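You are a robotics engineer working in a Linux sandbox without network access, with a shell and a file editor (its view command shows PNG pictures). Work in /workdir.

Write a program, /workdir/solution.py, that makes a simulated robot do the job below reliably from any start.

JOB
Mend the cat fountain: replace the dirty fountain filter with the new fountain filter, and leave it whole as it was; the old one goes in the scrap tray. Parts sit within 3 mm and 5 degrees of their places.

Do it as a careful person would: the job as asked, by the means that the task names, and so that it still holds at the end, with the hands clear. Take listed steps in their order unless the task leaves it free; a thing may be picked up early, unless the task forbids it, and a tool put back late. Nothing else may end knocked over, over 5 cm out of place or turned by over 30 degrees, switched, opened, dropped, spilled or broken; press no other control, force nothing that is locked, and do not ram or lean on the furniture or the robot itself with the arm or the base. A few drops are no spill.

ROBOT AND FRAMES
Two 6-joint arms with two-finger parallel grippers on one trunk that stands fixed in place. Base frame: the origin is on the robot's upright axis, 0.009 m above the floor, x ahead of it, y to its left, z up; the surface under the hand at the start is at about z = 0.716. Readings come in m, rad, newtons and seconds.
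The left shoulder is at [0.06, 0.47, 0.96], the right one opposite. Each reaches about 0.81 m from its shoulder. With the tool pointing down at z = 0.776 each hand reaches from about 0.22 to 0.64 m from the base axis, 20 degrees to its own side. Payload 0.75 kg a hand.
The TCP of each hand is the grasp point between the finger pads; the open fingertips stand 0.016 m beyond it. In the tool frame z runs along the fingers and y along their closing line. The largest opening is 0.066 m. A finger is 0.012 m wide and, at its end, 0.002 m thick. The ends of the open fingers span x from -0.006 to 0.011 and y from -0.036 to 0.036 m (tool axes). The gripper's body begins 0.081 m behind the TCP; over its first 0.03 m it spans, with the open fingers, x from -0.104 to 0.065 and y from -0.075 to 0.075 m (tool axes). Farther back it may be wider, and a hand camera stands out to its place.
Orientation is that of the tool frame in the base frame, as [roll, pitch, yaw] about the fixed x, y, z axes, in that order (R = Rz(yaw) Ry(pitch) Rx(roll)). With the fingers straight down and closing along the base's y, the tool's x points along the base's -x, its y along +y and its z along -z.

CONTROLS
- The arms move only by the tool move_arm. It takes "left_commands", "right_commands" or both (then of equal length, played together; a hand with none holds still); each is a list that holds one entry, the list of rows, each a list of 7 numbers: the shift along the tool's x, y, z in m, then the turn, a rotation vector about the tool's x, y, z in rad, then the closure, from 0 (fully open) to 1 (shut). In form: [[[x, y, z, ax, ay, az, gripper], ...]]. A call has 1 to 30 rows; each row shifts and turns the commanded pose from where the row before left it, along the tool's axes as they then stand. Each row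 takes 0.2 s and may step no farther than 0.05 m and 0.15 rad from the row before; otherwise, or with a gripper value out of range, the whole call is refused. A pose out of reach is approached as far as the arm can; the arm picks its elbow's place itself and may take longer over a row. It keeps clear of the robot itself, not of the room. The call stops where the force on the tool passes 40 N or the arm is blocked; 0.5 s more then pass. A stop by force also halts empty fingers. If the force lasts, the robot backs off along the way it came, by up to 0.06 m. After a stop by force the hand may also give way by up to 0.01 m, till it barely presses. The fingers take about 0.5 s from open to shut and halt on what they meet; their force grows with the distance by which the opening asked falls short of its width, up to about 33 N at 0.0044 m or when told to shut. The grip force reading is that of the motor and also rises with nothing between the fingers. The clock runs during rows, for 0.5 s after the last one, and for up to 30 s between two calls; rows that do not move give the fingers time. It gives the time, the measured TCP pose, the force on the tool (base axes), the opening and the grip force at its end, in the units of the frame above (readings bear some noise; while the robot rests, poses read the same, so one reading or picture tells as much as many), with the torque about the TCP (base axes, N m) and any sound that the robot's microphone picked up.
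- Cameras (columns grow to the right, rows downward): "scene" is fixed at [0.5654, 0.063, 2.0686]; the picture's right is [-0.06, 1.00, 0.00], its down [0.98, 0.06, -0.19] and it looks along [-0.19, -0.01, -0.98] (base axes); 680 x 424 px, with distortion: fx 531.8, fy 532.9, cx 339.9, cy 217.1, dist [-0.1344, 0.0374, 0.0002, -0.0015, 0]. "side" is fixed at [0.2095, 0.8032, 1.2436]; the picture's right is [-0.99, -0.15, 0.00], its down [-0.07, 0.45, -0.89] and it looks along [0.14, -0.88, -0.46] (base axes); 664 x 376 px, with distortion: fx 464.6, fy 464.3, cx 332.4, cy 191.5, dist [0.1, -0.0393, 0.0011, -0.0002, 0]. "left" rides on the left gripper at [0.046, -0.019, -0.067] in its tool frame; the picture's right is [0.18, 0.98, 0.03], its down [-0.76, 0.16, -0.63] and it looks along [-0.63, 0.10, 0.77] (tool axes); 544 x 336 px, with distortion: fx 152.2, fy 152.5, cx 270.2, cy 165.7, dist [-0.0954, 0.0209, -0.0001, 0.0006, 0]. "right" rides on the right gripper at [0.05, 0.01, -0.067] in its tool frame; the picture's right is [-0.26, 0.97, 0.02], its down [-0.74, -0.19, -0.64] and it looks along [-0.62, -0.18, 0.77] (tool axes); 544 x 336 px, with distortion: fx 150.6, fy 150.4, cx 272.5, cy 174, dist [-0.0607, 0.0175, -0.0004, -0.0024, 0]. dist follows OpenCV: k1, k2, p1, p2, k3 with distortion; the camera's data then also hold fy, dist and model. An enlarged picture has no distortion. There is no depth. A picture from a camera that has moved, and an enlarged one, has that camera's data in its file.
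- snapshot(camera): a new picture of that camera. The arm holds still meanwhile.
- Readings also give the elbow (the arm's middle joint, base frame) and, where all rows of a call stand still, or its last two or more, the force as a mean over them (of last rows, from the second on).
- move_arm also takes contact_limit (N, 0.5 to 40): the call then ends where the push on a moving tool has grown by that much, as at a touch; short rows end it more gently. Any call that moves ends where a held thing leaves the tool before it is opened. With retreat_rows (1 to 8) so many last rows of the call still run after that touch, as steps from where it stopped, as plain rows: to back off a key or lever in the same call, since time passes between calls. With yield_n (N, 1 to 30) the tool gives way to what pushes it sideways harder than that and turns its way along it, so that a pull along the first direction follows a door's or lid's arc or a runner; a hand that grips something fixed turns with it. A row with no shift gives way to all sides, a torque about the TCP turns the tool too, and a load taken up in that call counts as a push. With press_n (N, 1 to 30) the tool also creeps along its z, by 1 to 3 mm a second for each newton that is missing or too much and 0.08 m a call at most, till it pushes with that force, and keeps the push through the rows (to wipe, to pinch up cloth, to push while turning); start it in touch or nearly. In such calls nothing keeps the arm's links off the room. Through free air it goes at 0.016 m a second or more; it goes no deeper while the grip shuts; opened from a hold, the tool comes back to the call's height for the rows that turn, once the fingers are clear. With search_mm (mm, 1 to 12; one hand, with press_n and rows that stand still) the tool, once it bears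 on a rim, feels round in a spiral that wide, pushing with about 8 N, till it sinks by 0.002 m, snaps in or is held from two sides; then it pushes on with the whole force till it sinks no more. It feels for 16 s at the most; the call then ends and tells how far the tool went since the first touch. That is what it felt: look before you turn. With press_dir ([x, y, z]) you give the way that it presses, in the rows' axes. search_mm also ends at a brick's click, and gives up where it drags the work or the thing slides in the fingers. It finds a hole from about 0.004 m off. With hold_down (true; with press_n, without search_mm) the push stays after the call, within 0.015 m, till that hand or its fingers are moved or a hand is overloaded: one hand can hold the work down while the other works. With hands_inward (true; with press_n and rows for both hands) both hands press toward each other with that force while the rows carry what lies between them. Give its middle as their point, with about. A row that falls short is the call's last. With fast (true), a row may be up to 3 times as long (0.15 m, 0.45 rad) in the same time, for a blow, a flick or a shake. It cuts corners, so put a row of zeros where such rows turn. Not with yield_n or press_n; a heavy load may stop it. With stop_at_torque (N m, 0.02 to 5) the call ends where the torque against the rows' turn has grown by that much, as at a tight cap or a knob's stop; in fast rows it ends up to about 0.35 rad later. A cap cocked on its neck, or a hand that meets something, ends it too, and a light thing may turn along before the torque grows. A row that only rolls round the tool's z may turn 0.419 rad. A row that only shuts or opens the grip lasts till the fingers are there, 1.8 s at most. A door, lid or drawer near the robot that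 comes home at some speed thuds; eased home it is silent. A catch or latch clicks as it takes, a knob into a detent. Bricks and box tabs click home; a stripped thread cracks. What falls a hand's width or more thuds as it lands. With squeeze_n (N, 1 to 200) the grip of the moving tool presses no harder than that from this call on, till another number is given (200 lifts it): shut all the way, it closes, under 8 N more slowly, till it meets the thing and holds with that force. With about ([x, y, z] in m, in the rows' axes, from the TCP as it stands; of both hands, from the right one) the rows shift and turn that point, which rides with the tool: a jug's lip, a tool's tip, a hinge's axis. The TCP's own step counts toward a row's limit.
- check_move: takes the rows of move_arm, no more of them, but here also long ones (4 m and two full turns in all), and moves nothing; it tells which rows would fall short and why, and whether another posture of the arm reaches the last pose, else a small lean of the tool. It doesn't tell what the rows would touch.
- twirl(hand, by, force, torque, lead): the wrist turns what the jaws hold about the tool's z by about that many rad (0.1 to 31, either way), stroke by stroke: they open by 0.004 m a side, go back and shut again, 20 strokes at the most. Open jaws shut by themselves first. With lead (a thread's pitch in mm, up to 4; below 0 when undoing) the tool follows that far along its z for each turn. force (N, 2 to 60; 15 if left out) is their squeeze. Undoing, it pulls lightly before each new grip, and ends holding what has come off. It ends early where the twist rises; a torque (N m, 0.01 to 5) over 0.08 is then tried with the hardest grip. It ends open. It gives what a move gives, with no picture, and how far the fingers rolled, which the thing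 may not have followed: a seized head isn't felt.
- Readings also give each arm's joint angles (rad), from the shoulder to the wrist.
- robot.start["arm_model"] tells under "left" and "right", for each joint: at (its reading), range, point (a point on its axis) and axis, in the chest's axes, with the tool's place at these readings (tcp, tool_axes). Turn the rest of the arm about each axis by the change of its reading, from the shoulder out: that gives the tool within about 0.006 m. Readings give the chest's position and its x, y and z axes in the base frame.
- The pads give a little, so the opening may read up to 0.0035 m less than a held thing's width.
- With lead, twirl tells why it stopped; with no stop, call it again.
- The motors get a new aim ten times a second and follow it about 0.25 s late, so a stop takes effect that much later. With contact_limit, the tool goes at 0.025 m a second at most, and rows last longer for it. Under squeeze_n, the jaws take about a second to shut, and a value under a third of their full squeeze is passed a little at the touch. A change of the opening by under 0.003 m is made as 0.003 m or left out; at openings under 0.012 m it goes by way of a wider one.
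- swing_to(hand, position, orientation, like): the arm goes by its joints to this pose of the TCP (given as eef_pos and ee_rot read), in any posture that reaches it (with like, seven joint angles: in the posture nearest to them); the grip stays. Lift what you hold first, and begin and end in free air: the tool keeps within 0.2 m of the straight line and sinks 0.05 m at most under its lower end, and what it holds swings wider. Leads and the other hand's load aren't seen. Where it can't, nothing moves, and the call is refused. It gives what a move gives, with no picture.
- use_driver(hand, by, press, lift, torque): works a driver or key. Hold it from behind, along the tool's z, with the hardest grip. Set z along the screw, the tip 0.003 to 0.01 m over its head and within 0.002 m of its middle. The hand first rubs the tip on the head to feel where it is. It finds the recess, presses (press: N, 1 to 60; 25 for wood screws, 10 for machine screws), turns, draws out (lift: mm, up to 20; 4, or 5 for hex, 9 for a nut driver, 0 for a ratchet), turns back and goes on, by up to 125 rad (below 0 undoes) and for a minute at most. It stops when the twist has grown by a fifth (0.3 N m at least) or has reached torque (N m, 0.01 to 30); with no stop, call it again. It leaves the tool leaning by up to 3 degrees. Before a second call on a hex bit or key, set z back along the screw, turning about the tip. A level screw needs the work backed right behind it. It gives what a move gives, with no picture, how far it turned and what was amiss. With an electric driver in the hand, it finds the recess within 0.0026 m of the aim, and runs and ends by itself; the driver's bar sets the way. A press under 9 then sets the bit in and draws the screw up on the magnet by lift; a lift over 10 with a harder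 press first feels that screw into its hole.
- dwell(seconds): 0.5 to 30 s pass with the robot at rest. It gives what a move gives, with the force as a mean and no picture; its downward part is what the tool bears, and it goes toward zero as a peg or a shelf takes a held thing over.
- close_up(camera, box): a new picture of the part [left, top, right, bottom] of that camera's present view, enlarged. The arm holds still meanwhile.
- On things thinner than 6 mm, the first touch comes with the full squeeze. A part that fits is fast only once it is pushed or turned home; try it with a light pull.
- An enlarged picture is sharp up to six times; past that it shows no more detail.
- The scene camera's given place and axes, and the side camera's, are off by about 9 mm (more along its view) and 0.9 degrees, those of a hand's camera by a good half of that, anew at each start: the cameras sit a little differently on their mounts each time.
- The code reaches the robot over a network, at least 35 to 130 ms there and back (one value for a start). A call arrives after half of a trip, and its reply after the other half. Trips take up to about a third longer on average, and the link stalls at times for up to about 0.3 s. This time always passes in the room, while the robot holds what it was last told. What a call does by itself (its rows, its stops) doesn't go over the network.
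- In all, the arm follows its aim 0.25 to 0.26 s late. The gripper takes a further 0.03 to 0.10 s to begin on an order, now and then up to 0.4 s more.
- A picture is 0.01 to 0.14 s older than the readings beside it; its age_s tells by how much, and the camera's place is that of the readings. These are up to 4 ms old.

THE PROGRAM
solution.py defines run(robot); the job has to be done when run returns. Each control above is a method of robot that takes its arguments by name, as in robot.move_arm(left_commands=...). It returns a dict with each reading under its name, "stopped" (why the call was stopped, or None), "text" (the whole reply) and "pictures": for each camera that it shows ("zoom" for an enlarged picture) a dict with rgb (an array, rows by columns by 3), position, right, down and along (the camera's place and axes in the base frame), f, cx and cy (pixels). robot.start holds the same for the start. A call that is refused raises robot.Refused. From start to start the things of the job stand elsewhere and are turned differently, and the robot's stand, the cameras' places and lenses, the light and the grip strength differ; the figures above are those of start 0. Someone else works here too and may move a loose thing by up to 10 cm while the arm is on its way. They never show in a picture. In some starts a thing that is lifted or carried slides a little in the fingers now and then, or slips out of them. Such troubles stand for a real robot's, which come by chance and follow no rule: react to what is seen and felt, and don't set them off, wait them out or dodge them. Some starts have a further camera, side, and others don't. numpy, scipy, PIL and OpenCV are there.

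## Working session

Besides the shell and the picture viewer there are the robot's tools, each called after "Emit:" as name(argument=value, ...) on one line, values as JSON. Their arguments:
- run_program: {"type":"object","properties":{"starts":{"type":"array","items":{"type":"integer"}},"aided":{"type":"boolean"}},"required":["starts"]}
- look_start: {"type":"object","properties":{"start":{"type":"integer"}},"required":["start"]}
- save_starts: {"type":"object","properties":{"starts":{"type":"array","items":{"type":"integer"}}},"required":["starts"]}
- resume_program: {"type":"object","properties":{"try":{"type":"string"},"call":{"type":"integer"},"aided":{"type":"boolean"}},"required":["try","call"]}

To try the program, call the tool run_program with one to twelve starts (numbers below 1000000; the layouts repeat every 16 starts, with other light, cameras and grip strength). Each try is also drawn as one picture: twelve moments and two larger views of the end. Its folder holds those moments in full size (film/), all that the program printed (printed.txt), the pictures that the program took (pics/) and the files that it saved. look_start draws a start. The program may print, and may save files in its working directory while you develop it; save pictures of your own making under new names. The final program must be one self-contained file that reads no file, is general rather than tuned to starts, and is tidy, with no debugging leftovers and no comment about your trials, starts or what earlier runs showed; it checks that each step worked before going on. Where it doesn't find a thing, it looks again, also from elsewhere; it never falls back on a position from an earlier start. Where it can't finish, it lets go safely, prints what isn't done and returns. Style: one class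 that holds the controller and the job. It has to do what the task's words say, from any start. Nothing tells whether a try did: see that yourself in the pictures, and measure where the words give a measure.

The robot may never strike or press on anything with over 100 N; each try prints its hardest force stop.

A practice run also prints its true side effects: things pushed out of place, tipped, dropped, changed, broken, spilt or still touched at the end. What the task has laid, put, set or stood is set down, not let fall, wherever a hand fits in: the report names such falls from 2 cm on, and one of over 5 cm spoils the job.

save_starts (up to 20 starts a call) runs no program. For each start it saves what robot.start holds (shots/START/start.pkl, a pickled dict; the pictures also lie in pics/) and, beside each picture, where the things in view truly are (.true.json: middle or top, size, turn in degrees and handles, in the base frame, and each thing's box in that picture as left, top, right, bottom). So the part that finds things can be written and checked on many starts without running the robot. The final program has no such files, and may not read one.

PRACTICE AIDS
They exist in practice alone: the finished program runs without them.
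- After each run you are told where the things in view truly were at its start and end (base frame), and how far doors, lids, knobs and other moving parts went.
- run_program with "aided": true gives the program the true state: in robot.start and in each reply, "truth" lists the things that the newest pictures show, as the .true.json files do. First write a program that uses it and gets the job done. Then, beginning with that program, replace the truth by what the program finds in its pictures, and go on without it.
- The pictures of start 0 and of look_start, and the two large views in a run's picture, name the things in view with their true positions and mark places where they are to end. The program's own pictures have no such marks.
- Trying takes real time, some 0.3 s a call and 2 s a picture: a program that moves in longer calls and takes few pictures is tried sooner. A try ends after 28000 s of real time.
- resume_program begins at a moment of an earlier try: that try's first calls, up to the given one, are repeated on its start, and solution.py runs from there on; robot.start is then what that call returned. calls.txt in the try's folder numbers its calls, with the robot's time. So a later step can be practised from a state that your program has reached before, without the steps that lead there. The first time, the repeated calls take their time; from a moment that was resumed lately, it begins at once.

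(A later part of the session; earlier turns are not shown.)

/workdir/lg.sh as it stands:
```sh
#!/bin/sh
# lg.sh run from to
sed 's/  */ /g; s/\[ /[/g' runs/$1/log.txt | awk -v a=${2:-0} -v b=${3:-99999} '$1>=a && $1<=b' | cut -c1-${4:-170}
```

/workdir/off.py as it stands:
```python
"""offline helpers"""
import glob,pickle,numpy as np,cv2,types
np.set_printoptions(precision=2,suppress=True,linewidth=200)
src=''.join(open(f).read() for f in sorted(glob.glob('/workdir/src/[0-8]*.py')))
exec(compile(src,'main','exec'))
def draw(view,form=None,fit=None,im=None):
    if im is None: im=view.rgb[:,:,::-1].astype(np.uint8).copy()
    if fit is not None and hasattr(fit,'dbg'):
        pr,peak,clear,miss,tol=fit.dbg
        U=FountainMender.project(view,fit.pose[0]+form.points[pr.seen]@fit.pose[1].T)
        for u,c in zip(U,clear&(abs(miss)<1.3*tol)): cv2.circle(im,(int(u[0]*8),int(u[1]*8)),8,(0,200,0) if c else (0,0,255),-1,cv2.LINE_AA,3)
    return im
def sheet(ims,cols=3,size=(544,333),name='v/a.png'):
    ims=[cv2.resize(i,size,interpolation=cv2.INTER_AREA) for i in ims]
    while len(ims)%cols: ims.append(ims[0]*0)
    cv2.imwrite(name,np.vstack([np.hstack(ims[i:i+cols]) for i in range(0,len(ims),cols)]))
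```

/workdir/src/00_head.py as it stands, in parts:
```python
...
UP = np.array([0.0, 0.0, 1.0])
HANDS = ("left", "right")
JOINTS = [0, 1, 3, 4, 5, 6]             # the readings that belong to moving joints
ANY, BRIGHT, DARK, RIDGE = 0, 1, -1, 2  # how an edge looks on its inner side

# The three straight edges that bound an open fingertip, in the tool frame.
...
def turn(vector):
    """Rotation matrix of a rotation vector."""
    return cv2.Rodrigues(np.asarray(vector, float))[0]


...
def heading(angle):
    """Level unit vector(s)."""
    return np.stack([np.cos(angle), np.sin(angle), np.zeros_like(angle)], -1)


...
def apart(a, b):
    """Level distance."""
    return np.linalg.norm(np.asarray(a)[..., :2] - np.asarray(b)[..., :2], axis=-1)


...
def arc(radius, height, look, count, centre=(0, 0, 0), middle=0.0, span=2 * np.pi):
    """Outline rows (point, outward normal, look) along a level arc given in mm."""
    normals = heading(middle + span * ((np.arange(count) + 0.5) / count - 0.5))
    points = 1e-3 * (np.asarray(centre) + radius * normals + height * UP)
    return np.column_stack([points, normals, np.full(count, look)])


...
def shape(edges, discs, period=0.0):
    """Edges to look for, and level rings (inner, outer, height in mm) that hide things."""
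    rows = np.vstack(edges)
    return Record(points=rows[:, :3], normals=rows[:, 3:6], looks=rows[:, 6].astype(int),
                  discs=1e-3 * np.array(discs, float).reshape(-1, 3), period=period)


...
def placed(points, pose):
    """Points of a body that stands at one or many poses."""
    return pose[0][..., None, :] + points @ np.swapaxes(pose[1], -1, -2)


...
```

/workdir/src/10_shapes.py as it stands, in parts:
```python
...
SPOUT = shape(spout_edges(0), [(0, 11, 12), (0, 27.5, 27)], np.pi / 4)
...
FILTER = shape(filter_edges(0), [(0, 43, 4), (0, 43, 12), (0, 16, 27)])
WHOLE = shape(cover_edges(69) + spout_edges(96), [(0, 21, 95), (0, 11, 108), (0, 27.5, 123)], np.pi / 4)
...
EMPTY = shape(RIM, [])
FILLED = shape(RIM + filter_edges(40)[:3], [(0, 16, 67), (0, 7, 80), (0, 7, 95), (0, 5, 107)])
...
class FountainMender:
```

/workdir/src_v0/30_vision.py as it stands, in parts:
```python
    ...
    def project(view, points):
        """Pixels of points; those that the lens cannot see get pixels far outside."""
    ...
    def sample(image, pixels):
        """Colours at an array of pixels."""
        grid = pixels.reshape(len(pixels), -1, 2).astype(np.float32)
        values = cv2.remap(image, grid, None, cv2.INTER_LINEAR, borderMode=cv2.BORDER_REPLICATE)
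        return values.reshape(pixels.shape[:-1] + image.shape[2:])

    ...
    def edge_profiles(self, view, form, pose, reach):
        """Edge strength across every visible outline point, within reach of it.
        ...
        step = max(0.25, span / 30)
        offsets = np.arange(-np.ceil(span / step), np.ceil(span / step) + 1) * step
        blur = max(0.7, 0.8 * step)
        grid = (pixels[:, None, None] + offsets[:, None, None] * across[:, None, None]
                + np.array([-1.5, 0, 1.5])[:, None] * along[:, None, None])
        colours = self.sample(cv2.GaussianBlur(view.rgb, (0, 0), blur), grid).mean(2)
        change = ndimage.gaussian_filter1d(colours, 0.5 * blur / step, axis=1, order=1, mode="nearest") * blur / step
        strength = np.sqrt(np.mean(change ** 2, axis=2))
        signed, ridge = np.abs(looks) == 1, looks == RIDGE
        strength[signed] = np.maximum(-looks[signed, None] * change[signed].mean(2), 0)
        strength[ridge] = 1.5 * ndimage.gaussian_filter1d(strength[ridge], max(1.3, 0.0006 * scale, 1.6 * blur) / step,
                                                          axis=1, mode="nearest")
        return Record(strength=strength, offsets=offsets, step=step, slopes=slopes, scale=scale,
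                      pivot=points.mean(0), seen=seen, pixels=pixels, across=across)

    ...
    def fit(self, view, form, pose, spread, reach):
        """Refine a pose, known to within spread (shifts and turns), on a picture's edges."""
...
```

```bash
cd /workdir && for n in 0 2 3 5 8 13; do echo == $n; ./lg.sh 013_start$n | grep -E "tray|stopped|heard|False"| head -8; done; ./lg.sh 013_start8 150 186; grep -h "left the tool" runs/013_start8/log.txt | head -1 | cut -c100-; python - <<'E'
from off import *
ims=[]
for n in (0,2,3,5,8,13):
    V=pickle.load(open(f'runs/013_start{n}/views.pkl','rb'))
    for v in V:
        if any(f.name=='TRAY' for f in v.fits) and v.camera!='scene':
            im=draw(v)
            for f in v.fits: draw(v,f.form,f.r,im)
            ims.append(im)
    if n in (5,0): ims+=[draw(v) for v in V if 'inside' in v.tag][-3:]
sheet(ims,4,(440,270))
E
```

```text
== 0
60.2 mv l by [0.3 0.3 0.1] err [6.4 -10.4 28.2] 3.7 F [-0.1 2.3 -6. ] w 52.6 [0. 0. 10.] heard: pop
176.2 see 45 scrap tray True ['FILTER 0.81/0.73', 'TRAY 0.42/0.52', 'TRAY 0.57/0.51'] d [13.8 31.1 -7.2] skew [1.3 -0.4]
185.1 see 47 dirty filter False ['FILTER 0.45/0.94'] d [0. 0. 0.] skew [1.3 -0.4]
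190.1 see 48 fountain False ['EMPTY 0.46/0.81'] d [0. 0. 0.] skew [1.3 -0.4]
197.1 see 52 fountain False ['EMPTY 0.47/0.76'] d [0. 0. 0.] skew [1.3 -0.4]
== 2
58.5 mv l by [0. 0.2 -0.1] err [5.1 -10.9 30.6] 3.9 F [0.4 0.6 -6.6] w 52.8 [0. 0. 14.] heard: pop
175.2 see 45 scrap tray True ['FILTER 0.69/0.73', 'TRAY 0.80/0.33', 'TRAY 0.74/0.32'] d [-17.6 -30.8 8.5] skew [0.1 -1.5]
184.5 see 47 dirty filter False ['FILTER 0.26/0.94'] d [0. 0. 0.] skew [0.1 -1.5]
== 3
59.7 mv l by [0.4 0.5 0.2] err [1.5 -2.1 6. ] 0.8 F [-0.4 1.5 -14.3] w 52.4 [0. 0. 10.] heard: pop
172.7 see 45 scrap tray False ['FILTER 0.92/0.73', 'TRAY 0.46/0.38', 'TRAY 0.23/0.33'] d [0. 0. 0.] skew [2.6 -0.6]
189.6 see 48 fountain False ['EMPTY 0.46/0.82'] d [0. 0. 0.] skew [0.7 -0.8]
191.1 see 49 fountain False ['EMPTY 0.49/0.77'] d [0. 0. 0.] skew [0.7 -0.8]
196.5 see 52 fountain False ['EMPTY 0.41/0.77'] d [0. 0. 0.] skew [0.7 -0.8]
== 5
58.2 mv l by [0. 0. 0.] err [0.6 -0.9 4.6] 0.5 F [-6.4 11.4 -11.4] w 52.1 [0. 0. 6.] heard: pop
180.0 see 45 scrap tray True ['FILTER 0.75/0.73', 'TRAY 0.94/0.15', 'TRAY 0.33/0.25'] d [-3.8 -3.9 -13.4] skew [1.5 1.9]
236.2 see 63 new filter False ['FILTER 0.03/0.91'] d [0. 0. 0.] skew [0.6 -1.1]
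237.8 see 64 new filter False ['FILTER 0.05/0.87'] d [0. 0. 0.] skew [0.6 -1.1]
== 8
58.1 mv r by [0. 0. 0.] err [-0.1 0.7 3.4] 0.4 F [-7.8 -8.4 -12.8] w 52.7 [0. 0. 6.] heard: pop
187.3 mv r by [0. 0. 85.] err [-0.2 -0.1 -0.4] 0.2 F [-5.7 -9.4 -2.7] w 0.0 stopped in row 10 (right hand): the held thing left the tool; the commanded pose is now the me
190.0 see 45 scrap tray False ['FILTER 0.19/0.54', 'TRAY 0.37/0.25', 'TRAY 0.13/0.39'] d [0. 0. 0.] skew [-0.6 -2.7]
204.4 see 47 dirty filter False ['FILTER 0.04/0.96'] d [0. 0. 0.] skew [-0.6 -2.7]
216.9 see 52 fountain False ['EMPTY 0.45/0.66'] d [0. 0. 0.] skew [-0.6 -2.7]
== 13
56.4 mv l by [0. 0. 0.] err [0.5 -0.6 5. ] 0.2 F [-2.4 5.6 -13.6] w 52.1 [0. 0. 6.] heard: pop
169.2 see 45 scrap tray True ['FILTER 0.76/0.73', 'TRAY 0.85/0.33', 'TRAY 0.89/0.30'] d [30.6 1.3 16.1] skew [2.7 -5.9]
177.3 see 47 dirty filter False ['FILTER 0.16/0.98'] d [0. 0. 0.] skew [2.7 -5.9]
189.7 see 52 fountain False ['EMPTY 0.45/0.77'] d [0. 0. 0.] skew [2.7 -5.9]
157.7 travel l err [-0.2 0.6 3.1] q [-0.2 -0.5 2. -0. 1.7 -1.4] 
158.7 jaws r w 65.8 0.1 moved [0. 0. 0.] F [-6.6 2.7 -8.2] 
164.6 travel r err [-1.8 -1.2 0.7] q [1. 0.6 1.3 -0.4 1. -2.2] 
164.6 see 35 fountain True ['FILLED 0.70/0.91', 'FILLED 0.80/0.91'] d [-0.4 -12.4 -4.3] skew [-2. -3.1]
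165.9 travel r err [-0.7 -0.5 -0.5] q [1. 0.6 1.3 -0.4 1. -2.2] 
167.0 mv r by [0.7 0.5 0.5] err [0.6 -0.2 0.5] 0.1 F [-1.1 -0.2 -8.2] w 65.8 
167.0 see 36 fountain True ['FILLED 0.74/0.92'] d [0.7 0.9 0.5] skew [-2. -3.1]
168.6 mv r by [-47.8 37.2 -15.5] err [-0. -0.4 -2.7] 0.4 F [-9.5 -19.4 -0.5] w 65.8 
168.6 see 37 fountain True ['FILLED 0.69/0.79'] d [-2. 0.5 -1.6] skew [-0.3 -2. ]
170.4 mv r by [4. -91.7 -7.3] err [1.3 0.7 -2.4] 0.5 F [8.7 16. -3.2] w 65.8 
170.4 see 38 fountain True ['FILLED 0.86/0.80'] d [2.5 -1.4 3.9] skew [-1.4 -2.5]
172.4 mv r by [89.1 17.3 -7.6] err [-0. 2.2 -0.2] 0.4 F [-14.2 -15.2 -0.5] w 65.8 
172.4 see 39 fountain True ['FILLED 0.65/0.77'] d [2.2 4. 4.3] skew [-1.6 -2.7]
174.1 mv r by [-47.2 34.9 0.2] err [0.7 -0.4 0. ] 0.2 F [11.4 16.1 -5.4] w 65.8 
174.1 see 40 fountain True ['FILLED 0.79/0.90'] d [1.7 0.6 1.6] skew [-1.9 -3.3]
175.3 jaws r w 65.8 0.0 moved [-0.1 0.1 0.1] F [10.6 14.6 -5.6] 
176.6 mv r by [0. 0. 34.9] err [-0.2 -0.9 0.1] 0.2 F [-0.3 -1.6 -8. ] w 65.8 
177.6 travel r err [1.4 -0.5 2.8] q [1. 0.6 1.3 -0.4 1. -2.2] 
177.6 see 41 fountain True ['FILLED 0.73/0.91', 'FILLED 0.75/0.91'] d [1.3 -0.9 -0.4] skew [-2.5 -3.4]
180.2 mv r by [-0.1 -0.4 -95.9] err [-0.9 -0.6 -0.5] 0.3 F [-0.3 2.5 5.7] w 65.8 
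180.2 see 42 fountain True ['FILLED 0.79/0.69'] d [0.7 1. 4.6] skew [-1.7 -2.8]
181.8 mv r by [1.6 1.7 -20. ] err [-0.7 0.7 -0. ] 0.3 F [-8.6 -15.7 4.8] w 65.8 
181.8 see 43 fountain True ['FILLED 0.76/0.62'] d [-0.1 -0.1 -0.4] skew [-0.6 -2.7]
184.1 jaws r w 28.8 31.0 moved [0.5 1. -0.1] F [-4.8 -8.2 4.1] 
(right hand): the held thing left the tool; the commanded pose is now the measured one stopped in row 10 (right hand): the held thing left the tool; the commanded pose is now the measured one
```

View /workdir/v/a.png

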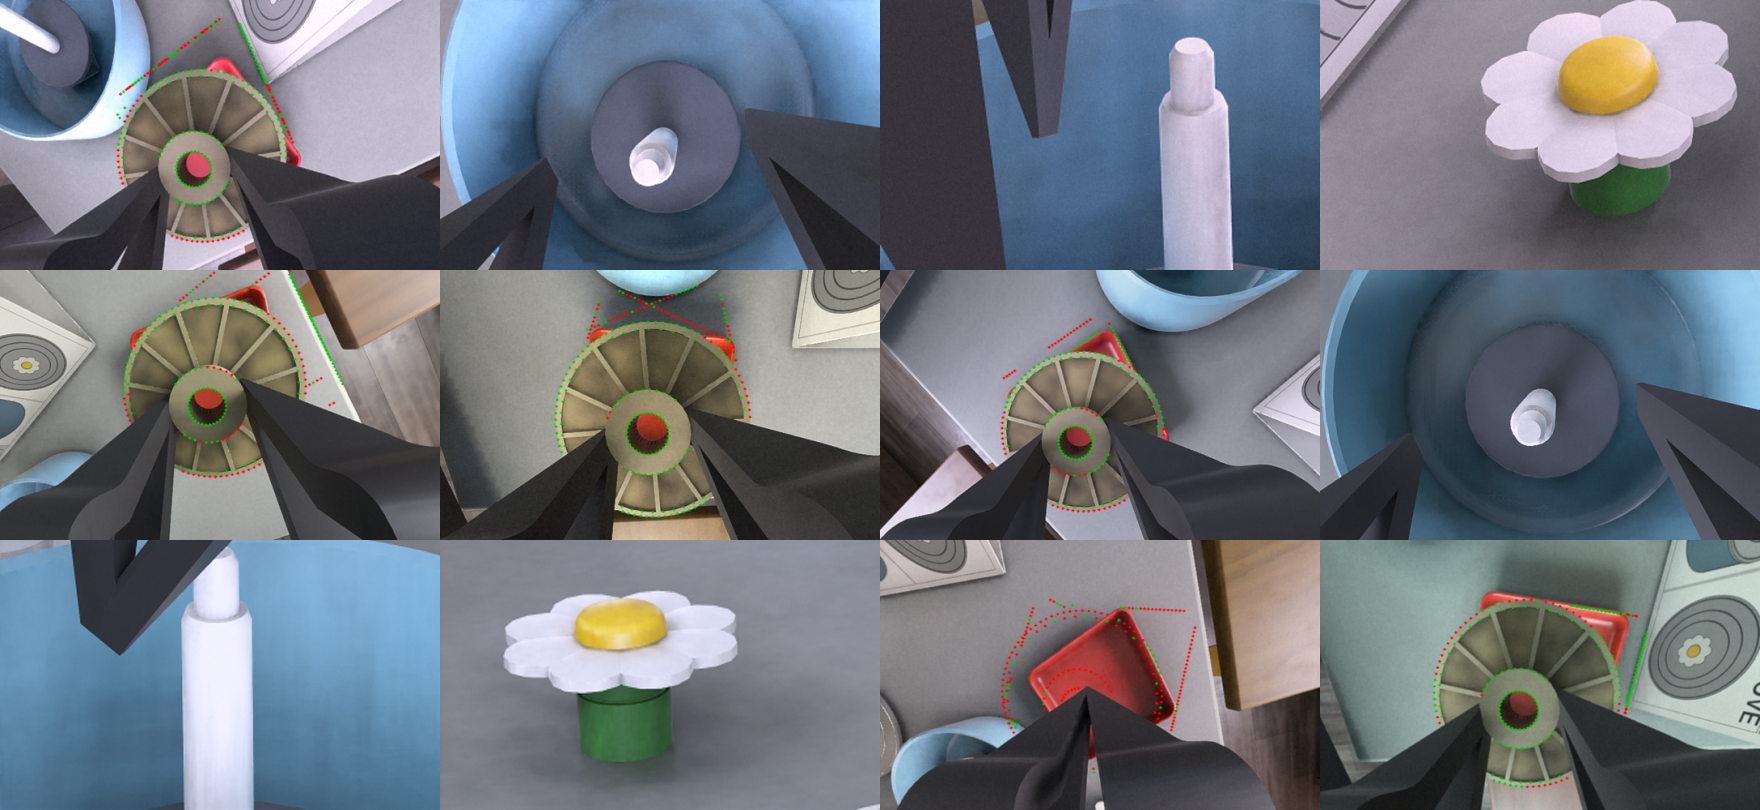

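```bash
cd /workdir && cat > cal.py <<'E'
from off import *
import sys
from scipy import sparse
from scipy.sparse.linalg import lsqr
S=FountainMender.__new__(FountainMender)
def load(name,pat='runs/013_*',minsup=.45):
    out=[]
    for d in sorted(glob.glob(pat)):
        for v in pickle.load(open(d+'/views.pkl','rb')):
            F=[f for f in v.fits if f.name==name]
            if F and v.camera in HANDS:
                f=max(F,key=lambda f:f.r.support)
                if f.r.support>minsup: v.rgb=v.rgb.astype(np.float32); v.d=d; v.screens=[s for s in v.screens if s[0] is not f.form]; out.append([v,f.r.pose])
    return out
def bundle(groups,build,x0,free,iters=(.003,.002,.0015,.001,.001,.0008)):
    """groups: {name:[(view,pose)]}; build(x)->{name:form}"""
    x=dict(x0)
    for reach in iters:
        F=build(x); dF={k:build({**x,k:x[k]+.1}) for k in free}; H=np.eye(len(free))*1e-2; g=np.zeros(len(free)); res={}
        for name,items in groups.items():
            for it in items:
                v,pose=it; f=F[name]; pr=S.edge_profiles(v,f,pose,reach)
                st=pr.strength; peak=np.argmax(st*(1-.5*(pr.offsets/pr.offsets[0])**2),1); h=st[np.arange(len(peak)),peak]
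                clear=(peak>0)&(peak<st.shape[1]-1)&(h>1+1.3*st.min(1)); m=pr.offsets[peak]; tol=max(.5,reach*.35*pr.scale)
                w=clear*h/(h+4)/(1+(m/tol)**2)/tol**2
                B=np.column_stack([np.sum((S.project(v,placed(dF[k][name].points[pr.seen],pose))-pr.pixels)*pr.across,1)/.1 for k in free]); A=pr.slopes
                AA=np.linalg.inv(A.T@(A*w[:,None])+np.diag([1e4]*3+[100]*3)); AB=A.T@(B*w[:,None]); Am=A.T@(w*m)
                H+=B.T@(B*w[:,None])-AB.T@AA@AB; g+=B.T@(w*m)-AB.T@AA@Am; it.append((AA,AB,Am,pr.pivot))
                ok=np.full(len(f.points),np.nan); ok[pr.seen]=clear&(abs(m)<1.3*max(.6,.0003*pr.scale)); res.setdefault(name,[]).append(ok)
        dx=np.linalg.solve(H,g)
        for k,d in zip(free,dx): x[k]+=d
        for items in groups.values():
            for it in items:
                AA,AB,Am,pv=it.pop(); c=AA@(Am-AB@dx); T=turn(c[3:]); it[1]=(pv+c[:3]+T@(it[1][0]-pv),T@it[1][1])
    print({k:'%.2f±%.2f'%(x[k],e) for k,e in zip(free,np.sqrt(np.diag(np.linalg.inv(H))))})
    for name,r in res.items():
        r=np.array(r); f=F[name]; key=np.round(np.c_[apart(f.points,(0,0))*1e3,f.points[:,2]*1e3],1); key[(f.looks==BRIGHT)&(key[:,0]>20)&(key[:,0]<29),0]=27
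        print(name,len(r),'support %.2f'%np.nanmean(r),[(*k.tolist(),round(float(np.nanmean(r[:,(key==k).all(1)])),2)) for k in np.unique(key,axis=0)])
    return x
E
python - <<'E'
from cal import *
ims=[]
for name,z,r0,r1 in(('EMPTY',74,74,96),('COVERED',79,76,96)):
    L=load(name)
    for v,pose in L[1::6][:5]:
        a,r=np.meshgrid(np.linspace(0,2*np.pi,900),np.linspace(r1,r0,130))
        P=placed((heading(a)*r[...,None]+z*UP)*1e-3,pose); ims.append(S.sample(v.rgb,S.project(v,P))[:,:,::-1].astype(np.uint8))
ims=[ims[i//2+5*(i%2)] for i in range(10)]
sheet(ims,2,(900,130))
E
```

```text
(no output)
```

View /workdir/v/a.png

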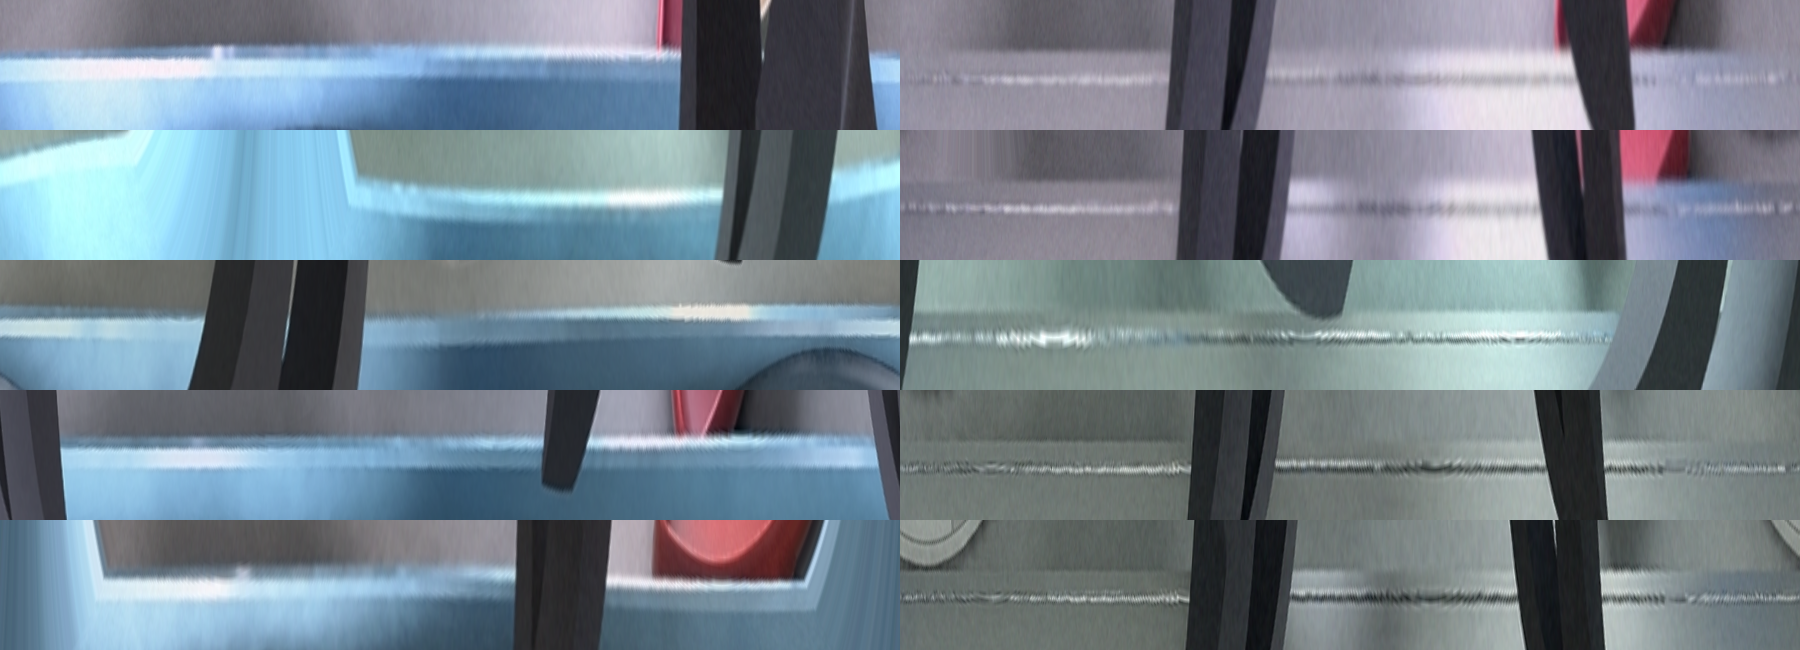

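```bash
cd /workdir && python - <<'E'
p='/workdir/src/00_head.py'; s=open(p).read()
s=s.replace('''ANY, BRIGHT, DARK, RIDGE = 0, 1, -1, 2  # how an edge looks on its inner side
''','''
# How an edge looks: any step, a thin line, or a step to one of these tints on its inner side.
ANY, RIDGE, BRIGHT, DARK, BLUE, RED, YELLOW = range(7)
TINTS = np.array([[0, 0, 0], [0, 0, 0], [1, 1, 1], [-1, -1, -1], [-3, 1, 2], [2, -1, -1], [1, 1, -2]]) / 3
''')
open(p,'w').write(s)
p='/workdir/src/30_vision.py'; s=open(p).read()
s=s.replace('''        signed, ridge = np.abs(looks) == 1, looks == RIDGE
        strength[signed] = np.maximum(-looks[signed, None] * change[signed].mean(2), 0)
''','''        tinted, ridge = looks > RIDGE, looks == RIDGE
        strength[tinted] = np.maximum(-np.sum(change * TINTS[looks, None], axis=2), 0)[tinted]
''')
open(p,'w').write(s)
E
cat > cal1.py <<'E'
from cal import *
def build(x):
    x=Record(**x)
    fe=lambda z:[arc(43,z+x.fh,BRIGHT,90),arc(x.fi,z+x.fh,DARK,60),arc(x.hr,z+27,BRIGHT,50),arc(x.br,z+27,DARK,30)]
    rim=[arc(86,x.rh,BLUE,100),arc(x.cr,x.ch,DARK,80)]
    pipe=[(0,7,z) for z in(50,60,70,80,95)]+[(0,4.5,106)]
    return dict(FILTER=shape(fe(0),[(0,16,20),(0,16,27)]),FILLED=shape(rim+fe(40)[:3],[(0,16,67)]+pipe),EMPTY=shape(rim+[arc(x.pr,40,ANY,70)],pipe))
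G={n:load(n,minsup=.4) for n in('FILTER','FILLED','EMPTY')}
x=dict(fh=12,fi=40.5,hr=16,br=7.8,rh=74,cr=82,ch=72,pr=30)
from scipy.optimize import minimize
# coarse pump radius
F=build(x)
for n in G:
    for it in G[n]: r=S.fit(it[0],F[n],it[1],[.002,.002,.005,.04,.04,.01],.006); it[1]=r.pose; it[0].sup=r.support
G['FILTER']=[i for i in G['FILTER'] if i[0].sup>.65]
R=[]
for v,p in G['EMPTY']:
    pr=S.edge_profiles(v,shape([arc(30,40,ANY,60)],[]),p,.008); R.append(30+np.median(pr.offsets[pr.strength.argmax(1)])/pr.scale*1e3)
print(np.array(R)); x['pr']=np.median(R); F=build(x)
for it in G['EMPTY']: it[1]=S.fit(it[0],F['EMPTY'],it[1],[.002,.002,.005,.04,.04,.01],.006).pose
x=bundle(G,build,x,list(x)); x=bundle(G,build,x,list(x))
def build(x):
    x=Record(**x)
    ce=lambda z:[arc(88,z+x.oh,ANY,70),arc(x.r1,z+x.h1,RIDGE,70),arc(x.r2,z+x.h2,RIDGE,60),arc(x.r3,z+x.h3,RIDGE,50)]
    se=lambda z:[arc(x.pr,z+x.ph,BRIGHT,11,(27.5-x.pr)*heading(a),a,2.2) for a in np.arange(8)*np.pi/4]+[arc(x.dr,z+x.dh,YELLOW,36)]
    return dict(WHOLE=shape(ce(69)+se(96),[(0,21,95),(0,11,108),(0,27.5,96+x.ph)]),SPOUT=shape(se(0),[]),
      COVER=shape(ce(0)+[arc(x.hr,26,ANY,40),arc(x.br,26,ANY,30)],[(0,21,18),(0,21,26)]),
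      COVERED=shape(ce(69)+[arc(x.hr,95,ANY,40),arc(x.br,95,ANY,30),arc(x.tr,107,ANY,20)],[(0,21,87),(0,21,95),(0,4.5,101),(0,4.5,106)]))
G={n:load(n,'runs/01[23]_*',minsup=.55) for n in('WHOLE','SPOUT','COVER','COVERED')}
x=dict(oh=10,r1=84,h1=10,r2=66,h2=10,r3=50,h3=10,pr=8.9,ph=27,dr=10.8,dh=28.5,hr=21,br=7.8,tr=3.4)
x=bundle(G,build,x,list(x)); x=bundle(G,build,x,list(x))
E
time python cal1.py 2>&1 | grep -v Warn
```

```text
[35.07 35.73 35.6  35.33 35.07 35.07 35.6  34.13 35.6  34.93 35.2  35.33 35.87 35.33 35.2  35.07 35.33 35.07 35.2  35.2  35.07 35.33 34.8  35.33 34.8  24.67 24.4  32.8  29.73 23.33]
{'fh': '12.09±0.05', 'fi': '40.35±0.01', 'hr': '16.02±0.01', 'br': '7.72±0.01', 'rh': '74.79±0.05', 'cr': '80.76±0.02', 'ch': '75.12±0.06', 'pr': '35.53±0.02'}
FILTER 70 support 0.95 [(7.7, 27.0, 0.99), (16.0, 27.0, 0.93), (40.3, 12.1, 0.96), (43.0, 12.1, 0.95)]
FILLED 54 support 0.95 [(16.0, 67.0, 0.97), (40.3, 52.1, 1.0), (43.0, 52.1, 1.0), (80.8, 75.1, 0.9), (86.0, 74.8, 0.9)]
EMPTY 30 support 0.84 [(35.5, 40.0, 0.74), (80.8, 75.1, 0.89), (86.0, 74.8, 0.88)]
{'fh': '12.15±0.05', 'fi': '40.35±0.01', 'hr': '16.03±0.01', 'br': '7.73±0.01', 'rh': '74.85±0.05', 'cr': '80.75±0.02', 'ch': '75.20±0.06', 'pr': '35.57±0.02'}
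FILTER 70 support 0.95 [(7.7, 27.0, 0.99), (16.0, 27.0, 0.93), (40.3, 12.2, 0.96), (43.0, 12.2, 0.95)]
FILLED 54 support 0.95 [(16.0, 67.0, 0.97), (40.3, 52.2, 1.0), (43.0, 52.2, 1.0), (80.8, 75.2, 0.9), (86.0, 74.9, 0.9)]
EMPTY 30 support 0.84 [(35.6, 40.0, 0.74), (80.8, 75.2, 0.9), (86.0, 74.9, 0.89)]
{'oh': '8.48±0.07', 'r1': '83.33±0.02', 'h1': '9.30±0.07', 'r2': '65.28±0.02', 'h2': '9.62±0.06', 'r3': '49.32±0.01', 'h3': '9.91±0.06', 'pr': '8.71±0.02', 'ph': '25.58±0.07', 'dr': '10.53±0.01', 'dh': '27.62±0.07', 'hr': '20.75±0.01', 'br': '7.27±0.01', 'tr': '3.62±0.02'}
WHOLE 87 support 0.86 [(10.5, 123.6, 0.86), (27.0, 121.6, 0.92), (49.3, 78.9, 0.88), (65.3, 78.6, 0.88), (83.3, 78.3, 0.85), (88.0, 77.5, 0.72)]
SPOUT 24 support 0.99 [(10.5, 27.6, 1.0), (27.0, 25.6, 0.98)]
COVER 24 support 0.91 [(7.2, 26.0, 0.8), (20.7, 26.0, 0.96), (49.3, 9.9, 0.85), (65.3, 9.6, 0.93), (83.3, 9.3, 0.96), (88.0, 8.5, 0.9)]
COVERED 63 support 0.83 [(3.6, 107.0, 0.52), (7.2, 95.0, 0.34), (20.7, 95.0, 0.91), (49.3, 78.9, 0.89), (65.3, 78.6, 0.92), (83.3, 78.3, 0.92), (88.0, 77.5, 0.87)]
{'oh': '8.44±0.07', 'r1': '83.30±0.02', 'h1': '9.30±0.07', 'r2': '65.26±0.02', 'h2': '9.63±0.06', 'r3': '49.29±0.01', 'h3': '9.93±0.06', 'pr': '8.71±0.02', 'ph': '25.55±0.07', 'dr': '10.52±0.01', 'dh': '27.62±0.07', 'hr': '20.75±0.01', 'br': '6.94±0.02', 'tr': '3.74±0.02'}
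WHOLE 87 support 0.86 [(10.5, 123.6, 0.86), (27.0, 121.5, 0.93), (49.3, 78.9, 0.88), (65.3, 78.6, 0.88), (83.3, 78.3, 0.85), (88.0, 77.4, 0.72)]
SPOUT 24 support 0.99 [(10.5, 27.6, 1.0), (27.0, 25.5, 0.98)]
COVER 24 support 0.86 [(6.9, 26.0, 0.44), (20.7, 26.0, 0.96), (49.3, 9.9, 0.85), (65.3, 9.6, 0.93), (83.3, 9.3, 0.96), (88.0, 8.4, 0.9)]
COVERED 63 support 0.84 [(3.8, 107.0, 0.49), (6.9, 95.0, 0.47), (20.7, 95.0, 0.9), (49.3, 78.9, 0.89), (65.3, 78.6, 0.92), (83.3, 78.3, 0.92), (88.0, 77.4, 0.87)]
real	0m25.115s
user	0m32.356s
sys	0m0.550s
```

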